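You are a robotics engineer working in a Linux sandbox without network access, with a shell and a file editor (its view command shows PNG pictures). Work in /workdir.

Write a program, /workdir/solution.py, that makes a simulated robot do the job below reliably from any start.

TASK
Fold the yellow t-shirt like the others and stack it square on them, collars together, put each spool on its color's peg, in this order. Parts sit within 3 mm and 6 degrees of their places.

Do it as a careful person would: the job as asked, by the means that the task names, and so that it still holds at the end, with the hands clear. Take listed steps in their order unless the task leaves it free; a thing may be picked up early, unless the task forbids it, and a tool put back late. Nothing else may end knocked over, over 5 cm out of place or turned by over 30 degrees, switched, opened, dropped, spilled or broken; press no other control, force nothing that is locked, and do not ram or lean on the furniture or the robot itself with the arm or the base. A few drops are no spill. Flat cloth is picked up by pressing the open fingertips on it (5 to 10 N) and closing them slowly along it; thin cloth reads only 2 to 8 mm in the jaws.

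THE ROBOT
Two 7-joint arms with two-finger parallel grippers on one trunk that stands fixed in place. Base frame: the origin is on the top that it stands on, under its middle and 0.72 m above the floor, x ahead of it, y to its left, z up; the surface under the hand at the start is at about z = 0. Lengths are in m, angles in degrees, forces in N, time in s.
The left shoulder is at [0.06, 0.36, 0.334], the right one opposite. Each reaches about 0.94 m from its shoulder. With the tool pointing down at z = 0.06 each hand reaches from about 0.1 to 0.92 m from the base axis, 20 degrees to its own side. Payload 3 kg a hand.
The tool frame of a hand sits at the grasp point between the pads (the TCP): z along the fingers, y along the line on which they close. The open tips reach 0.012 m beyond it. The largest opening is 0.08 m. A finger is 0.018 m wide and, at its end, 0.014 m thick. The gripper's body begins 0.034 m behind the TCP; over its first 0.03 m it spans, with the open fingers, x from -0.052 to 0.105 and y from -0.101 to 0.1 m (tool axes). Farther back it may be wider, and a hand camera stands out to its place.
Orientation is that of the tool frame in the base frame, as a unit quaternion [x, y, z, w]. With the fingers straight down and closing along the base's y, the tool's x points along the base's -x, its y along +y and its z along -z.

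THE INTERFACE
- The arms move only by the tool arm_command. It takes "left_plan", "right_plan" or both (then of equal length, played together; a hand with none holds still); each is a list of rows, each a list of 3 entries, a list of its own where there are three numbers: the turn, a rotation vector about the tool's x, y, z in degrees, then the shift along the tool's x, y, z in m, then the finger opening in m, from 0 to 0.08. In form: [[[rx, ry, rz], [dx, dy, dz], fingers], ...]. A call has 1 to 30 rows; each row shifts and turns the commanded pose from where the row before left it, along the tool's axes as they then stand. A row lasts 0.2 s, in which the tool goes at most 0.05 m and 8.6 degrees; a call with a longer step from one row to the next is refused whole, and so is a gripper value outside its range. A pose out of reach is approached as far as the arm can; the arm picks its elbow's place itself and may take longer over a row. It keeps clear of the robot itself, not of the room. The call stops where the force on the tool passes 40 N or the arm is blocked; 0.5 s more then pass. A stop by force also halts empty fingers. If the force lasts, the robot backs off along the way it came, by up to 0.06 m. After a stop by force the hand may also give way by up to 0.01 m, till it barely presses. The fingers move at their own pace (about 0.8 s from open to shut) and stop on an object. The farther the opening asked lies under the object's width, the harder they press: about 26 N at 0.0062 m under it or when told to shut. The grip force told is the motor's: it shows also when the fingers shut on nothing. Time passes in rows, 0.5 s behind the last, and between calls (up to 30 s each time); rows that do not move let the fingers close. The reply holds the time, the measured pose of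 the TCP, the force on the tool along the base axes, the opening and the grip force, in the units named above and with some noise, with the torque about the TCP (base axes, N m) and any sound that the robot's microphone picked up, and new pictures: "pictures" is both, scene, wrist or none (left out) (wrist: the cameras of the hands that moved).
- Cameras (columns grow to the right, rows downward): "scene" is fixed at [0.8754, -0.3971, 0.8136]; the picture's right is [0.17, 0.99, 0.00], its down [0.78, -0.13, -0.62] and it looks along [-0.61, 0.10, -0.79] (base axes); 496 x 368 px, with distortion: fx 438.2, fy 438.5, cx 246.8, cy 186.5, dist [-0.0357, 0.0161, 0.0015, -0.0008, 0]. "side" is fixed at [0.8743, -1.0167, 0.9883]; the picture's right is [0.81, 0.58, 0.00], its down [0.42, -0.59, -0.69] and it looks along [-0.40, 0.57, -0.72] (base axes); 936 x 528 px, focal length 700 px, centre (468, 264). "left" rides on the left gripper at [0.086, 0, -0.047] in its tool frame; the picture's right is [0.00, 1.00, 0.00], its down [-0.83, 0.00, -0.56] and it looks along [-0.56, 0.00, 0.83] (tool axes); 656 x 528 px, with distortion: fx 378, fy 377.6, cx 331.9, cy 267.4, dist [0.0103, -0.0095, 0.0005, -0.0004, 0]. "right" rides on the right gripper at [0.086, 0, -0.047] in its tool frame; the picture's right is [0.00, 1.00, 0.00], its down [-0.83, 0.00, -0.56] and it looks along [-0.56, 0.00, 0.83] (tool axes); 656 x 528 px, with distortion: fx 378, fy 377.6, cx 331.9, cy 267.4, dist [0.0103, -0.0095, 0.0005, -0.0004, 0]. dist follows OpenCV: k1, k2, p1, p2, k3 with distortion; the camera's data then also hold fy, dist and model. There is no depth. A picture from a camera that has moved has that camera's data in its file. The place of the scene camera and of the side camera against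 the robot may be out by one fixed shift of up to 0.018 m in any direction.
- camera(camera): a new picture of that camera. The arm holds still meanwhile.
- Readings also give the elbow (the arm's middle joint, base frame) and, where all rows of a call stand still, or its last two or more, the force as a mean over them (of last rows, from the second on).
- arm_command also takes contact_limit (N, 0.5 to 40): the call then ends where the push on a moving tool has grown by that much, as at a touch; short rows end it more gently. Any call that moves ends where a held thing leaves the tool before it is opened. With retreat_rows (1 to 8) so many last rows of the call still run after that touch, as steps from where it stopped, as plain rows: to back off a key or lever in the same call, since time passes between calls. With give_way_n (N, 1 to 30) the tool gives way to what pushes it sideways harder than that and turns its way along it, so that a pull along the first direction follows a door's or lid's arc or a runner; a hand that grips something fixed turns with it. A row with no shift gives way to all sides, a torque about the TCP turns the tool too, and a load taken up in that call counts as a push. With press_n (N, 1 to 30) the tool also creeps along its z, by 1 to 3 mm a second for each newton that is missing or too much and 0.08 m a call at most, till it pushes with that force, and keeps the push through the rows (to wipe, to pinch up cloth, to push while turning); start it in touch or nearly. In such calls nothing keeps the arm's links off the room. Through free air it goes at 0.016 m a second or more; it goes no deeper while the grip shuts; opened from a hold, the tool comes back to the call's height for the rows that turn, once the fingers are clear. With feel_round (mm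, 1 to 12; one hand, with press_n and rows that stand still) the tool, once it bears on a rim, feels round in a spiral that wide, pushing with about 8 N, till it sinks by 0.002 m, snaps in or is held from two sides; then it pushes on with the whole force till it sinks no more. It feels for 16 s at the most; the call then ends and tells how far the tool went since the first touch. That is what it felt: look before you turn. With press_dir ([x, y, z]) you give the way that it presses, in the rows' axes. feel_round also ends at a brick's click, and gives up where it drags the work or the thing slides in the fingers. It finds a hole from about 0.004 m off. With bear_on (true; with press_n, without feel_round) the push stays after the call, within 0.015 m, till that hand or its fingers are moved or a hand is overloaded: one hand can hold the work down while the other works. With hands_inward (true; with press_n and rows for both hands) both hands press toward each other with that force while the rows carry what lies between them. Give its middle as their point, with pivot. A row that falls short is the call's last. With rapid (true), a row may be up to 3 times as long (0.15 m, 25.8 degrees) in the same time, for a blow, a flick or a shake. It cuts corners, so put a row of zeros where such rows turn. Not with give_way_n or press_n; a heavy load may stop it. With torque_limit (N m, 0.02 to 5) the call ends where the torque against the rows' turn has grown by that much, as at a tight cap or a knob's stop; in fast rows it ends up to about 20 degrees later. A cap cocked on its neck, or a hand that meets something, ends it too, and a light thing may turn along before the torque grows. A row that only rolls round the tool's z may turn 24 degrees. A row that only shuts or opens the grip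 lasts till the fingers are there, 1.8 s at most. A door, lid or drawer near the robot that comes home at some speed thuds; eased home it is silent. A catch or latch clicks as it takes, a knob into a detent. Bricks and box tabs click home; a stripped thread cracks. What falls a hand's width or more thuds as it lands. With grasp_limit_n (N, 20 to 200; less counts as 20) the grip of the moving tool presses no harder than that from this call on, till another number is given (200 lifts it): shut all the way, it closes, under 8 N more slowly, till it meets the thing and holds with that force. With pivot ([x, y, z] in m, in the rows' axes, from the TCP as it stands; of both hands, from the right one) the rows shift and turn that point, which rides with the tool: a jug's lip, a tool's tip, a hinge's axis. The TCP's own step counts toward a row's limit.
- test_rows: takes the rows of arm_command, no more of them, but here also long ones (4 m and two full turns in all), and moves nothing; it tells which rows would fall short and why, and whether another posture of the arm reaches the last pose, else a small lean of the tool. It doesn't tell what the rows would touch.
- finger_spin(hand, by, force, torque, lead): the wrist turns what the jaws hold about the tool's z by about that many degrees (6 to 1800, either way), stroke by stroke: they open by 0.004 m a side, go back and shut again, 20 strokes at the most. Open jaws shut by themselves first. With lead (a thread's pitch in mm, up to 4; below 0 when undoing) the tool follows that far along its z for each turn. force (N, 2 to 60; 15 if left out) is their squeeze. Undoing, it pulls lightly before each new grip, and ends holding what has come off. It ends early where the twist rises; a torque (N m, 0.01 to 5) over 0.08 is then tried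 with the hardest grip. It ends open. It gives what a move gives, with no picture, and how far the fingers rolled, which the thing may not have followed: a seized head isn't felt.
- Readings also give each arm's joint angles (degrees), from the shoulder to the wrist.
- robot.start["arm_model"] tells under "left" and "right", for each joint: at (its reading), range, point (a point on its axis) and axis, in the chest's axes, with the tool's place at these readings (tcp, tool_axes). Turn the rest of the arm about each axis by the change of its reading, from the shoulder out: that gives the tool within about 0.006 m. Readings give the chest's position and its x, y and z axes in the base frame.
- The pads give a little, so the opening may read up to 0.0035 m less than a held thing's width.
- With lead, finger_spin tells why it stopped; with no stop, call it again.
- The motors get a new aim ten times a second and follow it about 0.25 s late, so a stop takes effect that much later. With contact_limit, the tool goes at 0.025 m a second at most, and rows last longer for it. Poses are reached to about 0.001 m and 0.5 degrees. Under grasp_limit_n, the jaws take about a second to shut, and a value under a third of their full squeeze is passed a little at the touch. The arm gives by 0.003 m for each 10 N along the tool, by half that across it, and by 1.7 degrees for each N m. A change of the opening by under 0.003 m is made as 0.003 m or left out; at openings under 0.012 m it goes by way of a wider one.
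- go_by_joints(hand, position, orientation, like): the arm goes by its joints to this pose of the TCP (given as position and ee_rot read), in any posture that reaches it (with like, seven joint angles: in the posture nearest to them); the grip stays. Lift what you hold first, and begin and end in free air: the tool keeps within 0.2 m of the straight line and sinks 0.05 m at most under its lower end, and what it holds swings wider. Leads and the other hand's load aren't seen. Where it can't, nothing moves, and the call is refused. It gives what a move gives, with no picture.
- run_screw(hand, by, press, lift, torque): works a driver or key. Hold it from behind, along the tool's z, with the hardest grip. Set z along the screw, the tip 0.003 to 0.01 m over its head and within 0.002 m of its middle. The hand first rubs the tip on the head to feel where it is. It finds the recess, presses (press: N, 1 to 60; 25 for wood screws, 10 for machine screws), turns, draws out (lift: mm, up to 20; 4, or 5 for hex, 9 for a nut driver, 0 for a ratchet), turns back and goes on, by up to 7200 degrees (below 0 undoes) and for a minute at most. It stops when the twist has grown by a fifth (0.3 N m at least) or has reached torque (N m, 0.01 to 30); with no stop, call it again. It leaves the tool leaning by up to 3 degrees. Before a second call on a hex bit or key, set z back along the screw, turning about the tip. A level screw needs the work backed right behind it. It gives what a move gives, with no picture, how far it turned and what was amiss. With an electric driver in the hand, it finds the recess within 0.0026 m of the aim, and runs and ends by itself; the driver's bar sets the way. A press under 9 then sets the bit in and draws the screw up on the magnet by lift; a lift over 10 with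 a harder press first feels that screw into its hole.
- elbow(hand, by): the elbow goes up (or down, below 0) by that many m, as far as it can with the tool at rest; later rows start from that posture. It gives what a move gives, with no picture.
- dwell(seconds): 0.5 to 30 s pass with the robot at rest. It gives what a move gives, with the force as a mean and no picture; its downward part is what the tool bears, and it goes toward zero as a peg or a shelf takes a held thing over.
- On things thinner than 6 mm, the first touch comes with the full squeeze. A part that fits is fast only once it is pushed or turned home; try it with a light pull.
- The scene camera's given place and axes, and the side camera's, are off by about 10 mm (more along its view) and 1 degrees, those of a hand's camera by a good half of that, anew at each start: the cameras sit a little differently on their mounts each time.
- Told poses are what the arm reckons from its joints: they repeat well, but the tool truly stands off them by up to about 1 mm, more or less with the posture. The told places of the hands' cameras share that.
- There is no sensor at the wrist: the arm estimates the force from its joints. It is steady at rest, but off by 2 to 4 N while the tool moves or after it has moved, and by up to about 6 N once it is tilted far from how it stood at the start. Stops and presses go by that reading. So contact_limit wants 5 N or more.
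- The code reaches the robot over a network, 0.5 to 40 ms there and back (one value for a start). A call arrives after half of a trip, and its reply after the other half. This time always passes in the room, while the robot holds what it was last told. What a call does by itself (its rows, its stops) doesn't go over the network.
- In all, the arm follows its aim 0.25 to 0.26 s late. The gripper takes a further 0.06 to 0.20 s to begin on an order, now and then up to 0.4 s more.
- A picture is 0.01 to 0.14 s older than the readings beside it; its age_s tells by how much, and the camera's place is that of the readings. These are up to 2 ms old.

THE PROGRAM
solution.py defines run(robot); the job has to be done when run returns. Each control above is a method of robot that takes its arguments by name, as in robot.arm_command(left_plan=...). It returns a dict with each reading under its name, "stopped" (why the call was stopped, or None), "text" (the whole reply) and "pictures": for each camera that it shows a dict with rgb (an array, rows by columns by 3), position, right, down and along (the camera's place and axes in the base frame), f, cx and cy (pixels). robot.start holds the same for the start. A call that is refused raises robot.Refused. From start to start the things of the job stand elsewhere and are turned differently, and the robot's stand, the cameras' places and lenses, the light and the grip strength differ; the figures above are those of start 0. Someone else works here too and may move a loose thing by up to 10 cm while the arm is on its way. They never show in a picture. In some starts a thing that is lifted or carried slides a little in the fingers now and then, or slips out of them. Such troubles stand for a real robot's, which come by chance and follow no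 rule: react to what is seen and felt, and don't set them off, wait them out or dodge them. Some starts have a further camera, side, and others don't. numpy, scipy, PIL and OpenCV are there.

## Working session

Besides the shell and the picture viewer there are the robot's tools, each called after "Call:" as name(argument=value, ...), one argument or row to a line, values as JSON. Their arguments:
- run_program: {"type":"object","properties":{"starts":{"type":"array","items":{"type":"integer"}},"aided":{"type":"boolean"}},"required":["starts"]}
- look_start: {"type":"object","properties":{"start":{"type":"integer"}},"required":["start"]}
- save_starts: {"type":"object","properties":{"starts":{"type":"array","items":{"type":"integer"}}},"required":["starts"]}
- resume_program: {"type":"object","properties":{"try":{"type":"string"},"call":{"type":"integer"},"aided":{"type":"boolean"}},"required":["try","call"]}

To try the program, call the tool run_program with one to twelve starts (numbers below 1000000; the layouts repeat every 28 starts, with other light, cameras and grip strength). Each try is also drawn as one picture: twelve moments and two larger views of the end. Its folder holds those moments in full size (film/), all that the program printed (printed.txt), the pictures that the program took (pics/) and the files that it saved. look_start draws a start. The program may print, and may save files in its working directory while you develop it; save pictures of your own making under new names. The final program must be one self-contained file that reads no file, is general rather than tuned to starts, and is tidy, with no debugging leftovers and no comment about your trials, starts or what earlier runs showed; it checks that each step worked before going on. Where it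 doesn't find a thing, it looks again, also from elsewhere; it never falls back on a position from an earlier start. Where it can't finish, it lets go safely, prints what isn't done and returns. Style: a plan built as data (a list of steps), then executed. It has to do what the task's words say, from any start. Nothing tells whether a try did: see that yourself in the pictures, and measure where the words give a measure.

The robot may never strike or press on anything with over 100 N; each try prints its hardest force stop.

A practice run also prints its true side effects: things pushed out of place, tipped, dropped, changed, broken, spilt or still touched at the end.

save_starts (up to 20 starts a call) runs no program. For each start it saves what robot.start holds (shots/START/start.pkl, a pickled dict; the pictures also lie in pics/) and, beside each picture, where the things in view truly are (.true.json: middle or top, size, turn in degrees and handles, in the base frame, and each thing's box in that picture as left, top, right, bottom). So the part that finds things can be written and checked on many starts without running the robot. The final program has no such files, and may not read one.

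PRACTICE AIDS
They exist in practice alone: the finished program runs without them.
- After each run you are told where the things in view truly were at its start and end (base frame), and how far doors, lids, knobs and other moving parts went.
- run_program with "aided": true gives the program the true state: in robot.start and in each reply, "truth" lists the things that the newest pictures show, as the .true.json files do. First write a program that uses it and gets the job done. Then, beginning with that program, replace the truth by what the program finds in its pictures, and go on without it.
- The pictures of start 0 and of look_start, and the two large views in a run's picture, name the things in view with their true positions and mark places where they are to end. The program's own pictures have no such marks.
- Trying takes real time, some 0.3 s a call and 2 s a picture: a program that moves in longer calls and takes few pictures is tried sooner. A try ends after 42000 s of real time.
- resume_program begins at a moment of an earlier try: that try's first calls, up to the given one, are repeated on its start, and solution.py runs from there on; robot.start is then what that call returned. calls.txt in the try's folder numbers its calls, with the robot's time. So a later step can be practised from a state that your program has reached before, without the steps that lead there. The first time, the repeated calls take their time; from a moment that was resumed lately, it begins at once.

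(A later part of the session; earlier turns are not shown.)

Call:
run_program(
  starts=[56,57,58,59,60,64,66,73,74,77,78,81],
  aided=true,
)

```text
start 56: the program ran to its end; ended at 367 s after 241 calls; force stops 0; side effects: none; picture: runs/028_start56/film.png
truly, at the start (base frame, m): yellow t-shirt middle [0.356, -0.155, 0.002], its own corners (two of the hem, then the upper outer ends) [[0.587, 0.012, 0.002], [0.588, -0.321, 0.002], [0.241, -0.407, 0.003], [0.241, 0.097, 0.003]], the middle of its top edge [0.153, -0.155, 0.002], 100% lying open; red darning spool middle [0.464, -0.394, 0.022], turned 51.0 degrees; green darning spool middle [0.381, -0.367, 0.022], turned 131.0 degrees; white darning spool middle [0.436, -0.514, 0.022], turned 121.0 degrees; blue darning spool middle [0.53, -0.477, 0.022], turned -44.0 degrees; orange darning spool middle [0.394, -0.683, 0.022], turned -78.0 degrees; purple darning spool middle [0.517, -0.661, 0.022], turned -88.0 degrees; spool peg board middle [0.28, -0.54, 0.029], turned 90.0 degrees
truly, at the end (base frame, m): yellow t-shirt middle [0.45, 0.258, 0.054], its own corners (two of the hem, then the upper outer ends) [[0.372, 0.183, 0.052], [0.336, 0.25, 0.048], [0.418, 0.212, 0.051], [0.405, 0.251, 0.064]], the middle of its top edge [0.349, 0.22, 0.05], 28% lying open; red darning spool middle [0.247, -0.598, 0.044], turned 21.0 degrees; green darning spool middle [0.247, -0.543, 0.044], turned 142.0 degrees; white darning spool middle [0.247, -0.49, 0.044], turned 101.0 degrees; blue darning spool middle [0.313, -0.597, 0.044], turned -64.0 degrees; orange darning spool middle [0.313, -0.543, 0.044], turned -99.0 degrees; purple darning spool middle [0.312, -0.489,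 0.044], turned -112.0 degrees; folded blue t-shirt middle [0.449, 0.257, 0.031], turned 111.0 degrees; folded green t-shirt middle [0.446, 0.264, 0.01], turned 109.0 degrees; spool peg board middle [0.28, -0.543, 0.029], turned 91.0 degrees

start 57: the program ran to its end; ended at 341 s after 238 calls; force stops 0; side effects: none; picture: runs/028_start57/film.png
truly, at the start (base frame, m): yellow t-shirt middle [0.356, -0.055, 0.002], its own corners (two of the hem, then the upper outer ends) [[0.587, 0.112, 0.002], [0.588, -0.221, 0.002], [0.241, -0.307, 0.003], [0.241, 0.197, 0.003]], the middle of its top edge [0.153, -0.055, 0.002], 100% lying open; red darning spool middle [0.383, -0.364, 0.022], turned 115.0 degrees; green darning spool middle [0.455, -0.48, 0.022], turned -65.0 degrees; white darning spool middle [0.54, -0.314, 0.022], turned -90.0 degrees; blue darning spool middle [0.477, -0.255, 0.022], turned 69.0 degrees; orange darning spool middle [0.529, -0.548, 0.022], turned -21.0 degrees; purple darning spool middle [0.566, -0.41, 0.022], turned -144.0 degrees; spool peg board middle [0.28, -0.44, 0.029], turned 90.0 degrees
truly, at the end (base frame, m): yellow t-shirt middle [0.462, 0.332, 0.054], its own corners (two of the hem, then the upper outer ends) [[0.35, 0.308, 0.047], [0.35, 0.365, 0.049], [0.401, 0.284, 0.054], [0.431, 0.387, 0.06]], the middle of its top edge [0.367, 0.302, 0.061], 26% lying open; red darning spool middle [0.248, -0.496, 0.044], turned 85.0 degrees; green darning spool middle [0.248, -0.442, 0.044], turned -85.0 degrees; white darning spool middle [0.248, -0.388, 0.044], turned -112.0 degrees; blue darning spool middle [0.314, -0.495, 0.044], turned 48.0 degrees; orange darning spool middle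 [0.314, -0.441, 0.044], turned -40.0 degrees; purple darning spool middle [0.314, -0.387, 0.044], turned -165.0 degrees; folded blue t-shirt middle [0.453, 0.335, 0.031], turned 88.0 degrees; folded green t-shirt middle [0.454, 0.346, 0.01], turned 85.0 degrees; spool peg board middle [0.281, -0.441, 0.029], turned 90.0 degrees

start 58: the program ran to its end; ended at 334 s after 238 calls; force stops 0; side effects: none; picture: runs/028_start58/film.png
truly, at the start (base frame, m): yellow t-shirt middle [0.356, -0.105, 0.002], its own corners (two of the hem, then the upper outer ends) [[0.587, 0.062, 0.002], [0.588, -0.271, 0.002], [0.241, -0.357, 0.003], [0.241, 0.147, 0.003]], the middle of its top edge [0.153, -0.105, 0.002], 100% lying open; red darning spool middle [0.378, -0.332, 0.022], turned 78.0 degrees; green darning spool middle [0.38, -0.545, 0.022], turned -74.0 degrees; white darning spool middle [0.469, -0.354, 0.022], turned 131.0 degrees; blue darning spool middle [0.448, -0.455, 0.022], turned 10.0 degrees; orange darning spool middle [0.409, -0.394, 0.022], turned -118.0 degrees; purple darning spool middle [0.421, -0.599, 0.022], turned -20.0 degrees; spool peg board middle [0.28, -0.49, 0.029], turned 90.0 degrees; folded blue t-shirt middle [0.431, 0.284, 0.031], turned 113.0 degrees
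truly, at the end (base frame, m): yellow t-shirt middle [0.435, 0.288, 0.055], its own corners (two of the hem, then the upper outer ends) [[0.363, 0.213, 0.049], [0.307, 0.278, 0.046], [0.404, 0.25, 0.049], [0.393, 0.336, 0.06]], the middle of its top edge [0.347, 0.233, 0.049], 25% lying open; red darning spool middle [0.249, -0.544, 0.044], turned 49.0 degrees; green darning spool middle [0.248, -0.49, 0.044], turned -114.0 degrees; white darning spool middle [0.248, -0.436, 0.044], turned 122.0 degrees; blue darning spool middle [0.314, -0.544, 0.044], turned -19.0 degrees; orange darning spool middle [0.314, -0.49, 0.044], turned -148.0 degrees; purple darning spool middle [0.313, -0.436, 0.044], turned -31.0 degrees; folded blue t-shirt middle [0.431, 0.284, 0.031], turned 113.0 degrees; folded green t-shirt middle [0.429, 0.292, 0.01], turned 110.0 degrees; spool peg board middle [0.281, -0.49, 0.029], turned 90.0 degrees

start 59: the program ran to its end; ended at 340 s after 244 calls; force stops 0; side effects: none; picture: runs/028_start59/film.png
truly, at the start (base frame, m): yellow t-shirt middle [0.356, -0.055, 0.002], its own corners (two of the hem, then the upper outer ends) [[0.587, 0.112, 0.002], [0.588, -0.221, 0.002], [0.241, -0.307, 0.003], [0.241, 0.197, 0.003]], the middle of its top edge [0.153, -0.055, 0.002], 100% lying open; red darning spool middle [0.47, -0.419, 0.022], turned 114.0 degrees; green darning spool middle [0.554, -0.365, 0.022], turned 23.0 degrees; white darning spool middle [0.39, -0.553, 0.022], turned -169.0 degrees; blue darning spool middle [0.414, -0.479, 0.022], turned -99.0 degrees; orange darning spool middle [0.431, -0.349, 0.022], turned -119.0 degrees; purple darning spool middle [0.58, -0.475, 0.022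], turned 50.0 degrees; spool peg board middle [0.28, -0.44, 0.029], turned 90.0 degrees
truly, at the end (base frame, m): yellow t-shirt middle [0.356, 0.337, 0.055], its own corners (two of the hem, then the upper outer ends) [[0.261, 0.281, 0.047], [0.234, 0.349, 0.048], [0.328, 0.273, 0.056], [0.326, 0.394, 0.057]], the middle of its top edge [0.255, 0.297, 0.054], 25% lying open; red darning spool middle [0.248, -0.495, 0.044], turned 95.0 degrees; green darning spool middle [0.248, -0.44, 0.044], turned 4.0 degrees; white darning spool middle [0.247, -0.387, 0.044], turned 172.0 degrees; blue darning spool middle [0.314, -0.494, 0.044], turned -119.0 degrees; orange darning spool middle [0.314, -0.441, 0.044], turned -141.0 degrees; purple darning spool middle [0.314, -0.386, 0.044], turned 31.0 degrees; folded blue t-shirt middle [0.359, 0.331, 0.031], turned 109.0 degrees; folded green t-shirt middle [0.357, 0.337, 0.01], turned 107.0 degrees; spool peg board middle [0.281, -0.441, 0.029], turned 90.0 degrees

start 60: the program ran to its end; ended at 344 s after 241 calls; force stops 0; side effects: none; picture: runs/028_start60/film.png
truly, at the start (base frame, m): yellow t-shirt middle [0.356, -0.055, 0.002], its own corners (two of the hem, then the upper outer ends) [[0.587, 0.112, 0.002], [0.588, -0.221, 0.002], [0.241, -0.307, 0.003], [0.241, 0.197, 0.003]], the middle of its top edge [0.153, -0.055, 0.002], 100% lying open; red darning spool middle [0.297, -0.572, 0.022], turned -10.0 degrees; green darning spool middle [0.414, -0.278, 0.022], turned -115.0 degrees; white darning spool middle [0.458, -0.509, 0.022], turned -118.0 degrees; blue darning spool middle [0.414, -0.39, 0.022], turned -59.0 degrees; orange darning spool middle [0.388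, -0.496, 0.022], turned -176.0 degrees; purple darning spool middle [0.583, -0.278, 0.022], turned -47.0 degrees; spool peg board middle [0.28, -0.44, 0.029], turned 90.0 degrees
truly, at the end (base frame, m): yellow t-shirt middle [0.429, 0.359, 0.055], its own corners (two of the hem, then the upper outer ends) [[0.37, 0.273, 0.051], [0.314, 0.329, 0.046], [0.417, 0.294, 0.052], [0.37, 0.38, 0.061]], the middle of its top edge [0.345, 0.295, 0.049], 26% lying open; red darning spool middle [0.247, -0.497, 0.044], turned -39.0 degrees; green darning spool middle [0.246, -0.444, 0.044], turned -147.0 degrees; white darning spool middle [0.247, -0.389, 0.044], turned -130.0 degrees; blue darning spool middle [0.312, -0.498, 0.044], turned -89.0 degrees; orange darning spool middle [0.313, -0.444, 0.044], turned 153.0 degrees; purple darning spool middle [0.313, -0.39, 0.044], turned -56.0 degrees; folded blue t-shirt middle [0.406, 0.348, 0.031], turned 121.0 degrees; folded green t-shirt middle [0.403, 0.36, 0.01], turned 118.0 degrees; spool peg board middle [0.28, -0.444, 0.029], turned 90.0 degrees

start 64: the program ran to its end; ended at 403 s after 276 calls; force stops 0; side effects: none; picture: runs/028_start64/film.png
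truly, at the start (base frame, m): yellow t-shirt middle [0.356, -0.055, 0.002], its own corners (two of the hem, then the upper outer ends) [[0.587, 0.112, 0.002], [0.588, -0.221, 0.002], [0.241, -0.307, 0.003], [0.241, 0.197, 0.003]], the middle of its top edge [0.153, -0.055, 0.002], 100% lying open; red darning spool middle [0.563, -0.355, 0.022], turned -3.0 degrees; green darning spool middle [0.479, -0.426, 0.022], turned 96.0 degrees; white darning spool middle [0.377, -0.51, 0.022], turned -76.0 degrees; blue darning spool middle [0.43, -0.557, 0.022], turned -84.0 degrees; orange darning spool middle [0.394, -0.35, 0.022], turned 27.0 degrees; purple darning spool middle [0.435, -0.262, 0.022], turned 29.0 degrees; spool peg board middle [0.28, -0.44, 0.029], turned 90.0 degrees; folded blue t-shirt middle [0.47, 0.285, 0.031], turned 96.0 degrees; folded green t-shirt middle [0.468, 0.289, 0.01], turned 94.0 degrees
truly, at the end (base frame, m): yellow t-shirt middle [0.478, 0.291, 0.056], its own corners (two of the hem, then the upper outer ends) [[0.393, 0.229, 0.053], [0.382, 0.337, 0.067], [0.437, 0.277, 0.049], [0.438, 0.345, 0.057]], the middle of its top edge [0.375, 0.287, 0.048], 26% lying open; red darning spool middle [0.247, -0.495, 0.044], turned -23.0 degrees; green darning spool middle [0.248, -0.44, 0.044], turned 76.0 degrees; white darning spool middle [0.248, -0.386, 0.044], turned -115.0 degrees; blue darning spool middle [0.313, -0.495, 0.044], turned -104.0 degrees; orange darning spool middle [0.313, -0.442, 0.044], turned 6.0 degrees; purple darning spool middle [0.314, -0.388, 0.044], turned 9.0 degrees; folded blue t-shirt middle [0.47, 0.285, 0.031], turned 96.0 degrees; folded green t-shirt middle [0.468, 0.289, 0.01], turned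 94.0 degrees; spool peg board middle [0.28, -0.441, 0.029], turned 89.0 degrees
lay the shirt folded on the pile, attempt 1: a pose is out of reach
put the red spool on its peg, attempt 1: the spool no longer stands where it did

start 66: the program ran to its end; ended at 375 s after 241 calls; force stops 0; side effects: none; picture: runs/028_start66/film.png
truly, at the start (base frame, m): yellow t-shirt middle [0.356, -0.055, 0.002], its own corners (two of the hem, then the upper outer ends) [[0.587, 0.112, 0.002], [0.588, -0.221, 0.002], [0.241, -0.307, 0.003], [0.241, 0.197, 0.003]], the middle of its top edge [0.153, -0.055, 0.002], 100% lying open; red darning spool middle [0.448, -0.442, 0.022], turned -24.0 degrees; green darning spool middle [0.548, -0.3, 0.022], turned 120.0 degrees; white darning spool middle [0.405, -0.566, 0.022], turned -76.0 degrees; blue darning spool middle [0.542, -0.496, 0.022], turned 80.0 degrees; orange darning spool middle [0.431, -0.345, 0.022], turned -178.0 degrees; purple darning spool middle [0.574, -0.422, 0.022], turned -70.0 degrees; spool peg board middle [0.28, -0.44, 0.029], turned 90.0 degrees
truly, at the end (base frame, m): yellow t-shirt middle [0.363, 0.337, 0.055], its own corners (two of the hem, then the upper outer ends) [[0.252, 0.299, 0.051], [0.234, 0.38, 0.059], [0.324, 0.277, 0.051], [0.332, 0.4, 0.058]], the middle of its top edge [0.27, 0.297, 0.062], 25% lying open; red darning spool middle [0.247, -0.492, 0.044], turned -55.0 degrees; green darning spool middle [0.248, -0.438, 0.044], turned 98.0 degrees; white darning spool middle [0.247, -0.385, 0.044], turned -95.0 degrees; blue darning spool middle [0.313, -0.492, 0.044], turned 60.0 degrees; orange darning spool middle [0.313, -0.439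, 0.044], turned 151.0 degrees; purple darning spool middle [0.313, -0.384, 0.044], turned -79.0 degrees; folded blue t-shirt middle [0.357, 0.335, 0.031], turned 97.0 degrees; folded green t-shirt middle [0.355, 0.339, 0.01], turned 95.0 degrees; spool peg board middle [0.28, -0.438, 0.029], turned 90.0 degrees

start 73: the program ran to its end; ended at 372 s after 243 calls; force stops 1, the hardest at 41 N; side effects: none; picture: runs/028_start73/film.png
truly, at the start (base frame, m): yellow t-shirt middle [0.356, -0.055, 0.002], its own corners (two of the hem, then the upper outer ends) [[0.587, 0.112, 0.002], [0.588, -0.221, 0.002], [0.241, -0.307, 0.003], [0.241, 0.197, 0.003]], the middle of its top edge [0.153, -0.055, 0.002], 100% lying open; red darning spool middle [0.392, -0.458, 0.022], turned 2.0 degrees; green darning spool middle [0.481, -0.455, 0.022], turned -79.0 degrees; white darning spool middle [0.386, -0.561, 0.022], turned 172.0 degrees; blue darning spool middle [0.499, -0.315, 0.022], turned 135.0 degrees; orange darning spool middle [0.549, -0.424, 0.022], turned 45.0 degrees; purple darning spool middle [0.4, -0.345, 0.022], turned -14.0 degrees; spool peg board middle [0.28, -0.44, 0.029], turned 90.0 degrees
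truly, at the end (base frame, m): yellow t-shirt middle [0.373, 0.347, 0.057], its own corners (two of the hem, then the upper outer ends) [[0.296, 0.356, 0.067], [0.286, 0.429, 0.046], [0.329, 0.345, 0.052], [0.378, 0.411, 0.059]], the middle of its top edge [0.285, 0.375, 0.047], 25% lying open; red darning spool middle [0.239, -0.486, 0.044], turned -29.0 degrees; green darning spool middle [0.241, -0.432, 0.044], turned -111.0 degrees; white darning spool middle [0.241, -0.379, 0.044], turned 159.0 degrees; blue darning spool middle [0.305, -0.488, 0.044], turned 105.0 degrees; orange darning spool middle [0.307, -0.433, 0.044], turned 15.0 degrees; purple darning spool middle [0.307, -0.38, 0.044], turned -33.0 degrees; folded blue t-shirt middle [0.364, 0.351, 0.031], turned 62.0 degrees; folded green t-shirt middle [0.37, 0.353, 0.01], turned 60.0 degrees; spool peg board middle [0.273, -0.433, 0.029], turned 89.0 degrees

start 74: the program ran to its end; ended at 343 s after 238 calls; force stops 0; side effects: none; picture: runs/028_start74/film.png
truly, at the start (base frame, m): yellow t-shirt middle [0.356, -0.155, 0.002], its own corners (two of the hem, then the upper outer ends) [[0.587, 0.012, 0.002], [0.588, -0.321, 0.002], [0.241, -0.407, 0.003], [0.241, 0.097, 0.003]], the middle of its top edge [0.153, -0.155, 0.002], 100% lying open; red darning spool middle [0.542, -0.532, 0.022], turned -177.0 degrees; green darning spool middle [0.523, -0.593, 0.022], turned -128.0 degrees; white darning spool middle [0.417, -0.57, 0.022], turned 19.0 degrees; blue darning spool middle [0.548, -0.38, 0.022], turned 132.0 degrees; orange darning spool middle [0.381, -0.348, 0.022], turned -30.0 degrees; purple darning spool middle [0.366, -0.682, 0.022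], turned 154.0 degrees; spool peg board middle [0.28, -0.54, 0.029], turned 90.0 degrees
truly, at the end (base frame, m): yellow t-shirt middle [0.415, 0.252, 0.054], its own corners (two of the hem, then the upper outer ends) [[0.296, 0.273, 0.047], [0.315, 0.322, 0.048], [0.363, 0.21, 0.051], [0.417, 0.318, 0.057]], the middle of its top edge [0.317, 0.274, 0.057], 26% lying open; red darning spool middle [0.247, -0.594, 0.044], turned 166.0 degrees; green darning spool middle [0.247, -0.539, 0.044], turned -155.0 degrees; white darning spool middle [0.247, -0.486, 0.044], turned 9.0 degrees; blue darning spool middle [0.314, -0.594, 0.044], turned 113.0 degrees; orange darning spool middle [0.313, -0.54, 0.044], turned -50.0 degrees; purple darning spool middle [0.313, -0.485, 0.044], turned 136.0 degrees; folded blue t-shirt middle [0.399, 0.258, 0.031], turned 68.0 degrees; folded green t-shirt middle [0.405, 0.261, 0.01], turned 66.0 degrees; spool peg board middle [0.28, -0.54, 0.029], turned 90.0 degrees

start 77: the program ran to its end; ended at 372 s after 249 calls; force stops 0; side effects: none; picture: runs/028_start77/film.png
truly, at the start (base frame, m): yellow t-shirt middle [0.356, -0.155, 0.002], its own corners (two of the hem, then the upper outer ends) [[0.587, 0.012, 0.002], [0.587, -0.321, 0.002], [0.241, -0.407, 0.003], [0.241, 0.097, 0.003]], the middle of its top edge [0.153, -0.155, 0.002], 100% lying open; red darning spool middle [0.491, -0.538, 0.022], turned 16.0 degrees; green darning spool middle [0.571, -0.479, 0.022], turned 65.0 degrees; white darning spool middle [0.365, -0.387, 0.022], turned 168.0 degrees; blue darning spool middle [0.538, -0.406, 0.022], turned -150.0 degrees; orange darning spool middle [0.398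, -0.458, 0.022], turned 125.0 degrees; purple darning spool middle [0.556, -0.572, 0.022], turned 60.0 degrees; spool peg board middle [0.28, -0.54, 0.029], turned 90.0 degrees
truly, at the end (base frame, m): yellow t-shirt middle [0.338, 0.246, 0.055], its own corners (two of the hem, then the upper outer ends) [[0.258, 0.2, 0.055], [0.211, 0.245, 0.049], [0.303, 0.209, 0.053], [0.279, 0.288, 0.058]], the middle of its top edge [0.254, 0.185, 0.05], 26% lying open; red darning spool middle [0.248, -0.593, 0.044], turned -33.0 degrees; green darning spool middle [0.247, -0.54, 0.044], turned 35.0 degrees; white darning spool middle [0.248, -0.485, 0.044], turned 160.0 degrees; blue darning spool middle [0.314, -0.592, 0.044], turned -180.0 degrees; orange darning spool middle [0.313, -0.539, 0.044], turned 105.0 degrees; purple darning spool middle [0.313, -0.485, 0.044], turned 39.0 degrees; folded blue t-shirt middle [0.334, 0.243, 0.031], turned 113.0 degrees; spool peg board middle [0.28, -0.539, 0.029], turned 90.0 degrees; folded green t-shirt middle [0.332, 0.251, 0.01], turned 111.0 degrees

start 78: the program ran to its end; ended at 504 s after 307 calls; force stops 1, the hardest at 48 N; side effects: none; picture: runs/028_start78/film.png
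truly, at the start (base frame, m): yellow t-shirt middle [0.356, -0.055, 0.002], its own corners (two of the hem, then the upper outer ends) [[0.587, 0.112, 0.002], [0.588, -0.221, 0.002], [0.241, -0.307, 0.003], [0.241, 0.197, 0.003]], the middle of its top edge [0.153, -0.055, 0.002], 100% lying open; red darning spool middle [0.431, -0.301, 0.022], turned 9.0 degrees; green darning spool middle [0.442, -0.44, 0.022], turned -98.0 degrees; white darning spool middle [0.412, -0.356, 0.022], turned 70.0 degrees; blue darning spool middle [0.5, -0.467, 0.022], turned 35.0 degrees; orange darning spool middle [0.535, -0.376, 0.022], turned 108.0 degrees; purple darning spool middle [0.545, -0.301, 0.022], turned -79.0 degrees; spool peg board middle [0.28, -0.44, 0.029], turned 90.0 degrees
truly, at the end (base frame, m): yellow t-shirt middle [0.368, 0.369, 0.059], its own corners (two of the hem, then the upper outer ends) [[0.277, 0.339, 0.044], [0.266, 0.384, 0.043], [0.314, 0.309, 0.058], [0.331, 0.426, 0.071]], the middle of its top edge [0.268, 0.338, 0.046], 25% lying open; red darning spool middle [0.249, -0.49, 0.044], turned -21.0 degrees; green darning spool middle [0.251, -0.437, 0.044], turned 5.0 degrees; white darning spool middle [0.252, -0.383, 0.044], turned 19.0 degrees; blue darning spool middle [0.314, -0.493, 0.044], turned 5.0 degrees; orange darning spool middle [0.317, -0.439, 0.044], turned 79.0 degrees; purple darning spool middle [0.319, -0.386, 0.044], turned -98.0 degrees; folded blue t-shirt middle [0.369, 0.363, 0.031], turned 95.0 degrees; folded green t-shirt middle [0.367, 0.369, 0.01], turned 92.0 degrees; spool peg board middle [0.284, -0.438, 0.029], turned 88.0 degrees
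fold the shirt's left side in, attempt 1: stopped in row 2 (left hand): the force on the tool passed its limit at 48 N (the readings are from after the stop); the commanded pose is now the measured one
put the green spool on its peg, attempt 1: stopped in row 3 (right hand): the held thing left the tool; the commanded pose is now the measured one

start 81: the program ran to its end; ended at 442 s after 245 calls; force stops 0; side effects: none; picture: runs/028_start81/film.png
truly, at the start (base frame, m): yellow t-shirt middle [0.356, -0.155, 0.002], its own corners (two of the hem, then the upper outer ends) [[0.587, 0.012, 0.002], [0.588, -0.321, 0.002], [0.241, -0.407, 0.003], [0.241, 0.097, 0.003]], the middle of its top edge [0.153, -0.155, 0.002], 100% lying open; red darning spool middle [0.493, -0.413, 0.022], turned -175.0 degrees; green darning spool middle [0.435, -0.465, 0.022], turned 112.0 degrees; white darning spool middle [0.35, -0.663, 0.022], turned 63.0 degrees; blue darning spool middle [0.575, -0.431, 0.022], turned -61.0 degrees; orange darning spool middle [0.354, -0.418, 0.022], turned 75.0 degrees; purple darning spool middle [0.48, -0.632, 0.022], turned -77.0 degrees; spool peg board middle [0.28, -0.54, 0.029], turned 90.0 degrees
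truly, at the end (base frame, m): yellow t-shirt middle [0.374, 0.243, 0.055], its own corners (two of the hem, then the upper outer ends) [[0.256, 0.214, 0.048], [0.27, 0.298, 0.046], [0.331, 0.233, 0.059], [0.379, 0.302, 0.055]], the middle of its top edge [0.268, 0.254, 0.048], 26% lying open; red darning spool middle [0.241, -0.6, 0.044], turned 180.0 degrees; green darning spool middle [0.243, -0.546, 0.044], turned 81.0 degrees; white darning spool middle [0.245, -0.493, 0.044], turned 48.0 degrees; blue darning spool middle [0.307, -0.603, 0.044], turned -91.0 degrees; orange darning spool middle [0.308, -0.549, 0.044], turned 24.0 degrees; purple darning spool middle [0.31, -0.494, 0.044], turned -88.0 degrees; folded blue t-shirt middle [0.371, 0.242, 0.031], turned 79.0 degrees; folded green t-shirt middle [0.375, 0.254, 0.01], turned 77.0 degrees; spool peg board middle [0.275, -0.547, 0.029], turned 88.0 degrees
```

```bash
cd /workdir; ls; ls dev; cat mk.sh; wc -l dev/p*.py
```

```text
__pycache__
dev
lint.py
mk.sh
mont.py
pics
runs
shots
solution.py
start0
truth.py
col.pkl
common.py
dbg.py
dbg2.py
dry.py
dry2.py
e1.py
e10.py
e11.py
e12.py
e13.py
e14.py
e15.py
e16.py
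e17.py
e18.py
e2.py
e3.py
e4.py
e5.py
e6.py
e7.py
e8.py
e9.py
ids.py
kin.py
lib0.py
mkstates.py
mounts.pkl
old
p1_base.py
p2_camera.py
p3_rig.py
p4_cloth.py
p5_fold.py
p6_parts.py
p7_spools.py
p8_run.py
piles.py
states.py
t_a.py
t_a1.py
t_a2.py
t_a3.py
t_b.py
t_b1.py
t_b2.py
t_b3.py
t_b4.py
t_c.py
t_cal.py
t_d.py
t_e.py
t_f.py
t_g.py
t_h.py
t_i.py
t_j.py
t_k.py
t_l.py
t_m.py
t_n.py
t_o.py
t_p.py
t_pk.py
t_pk2.py
t_q.py
t_r.py
t_s.py
t_sn.py
t_sn2.py
t_t.py
t_u.py
t_v.py
t_w.py
t_x.py
t_y.py
t_z.py
tu.pkl
tv.pkl
vis0.py
xp.py
#!/bin/bash
# mk.sh extra... : parts + dev extras -> solution.py
cd /workdir/dev; cat p[1-8]_*.py "$@" > ../solution.py; python -m py_compile ../solution.py
   81 dev/p1_base.py
  146 dev/p2_camera.py
  117 dev/p3_rig.py
  122 dev/p4_cloth.py
  318 dev/p5_fold.py
  160 dev/p6_parts.py
  335 dev/p7_spools.py
   70 dev/p8_run.py
    1 dev/piles.py
 1350 total
```

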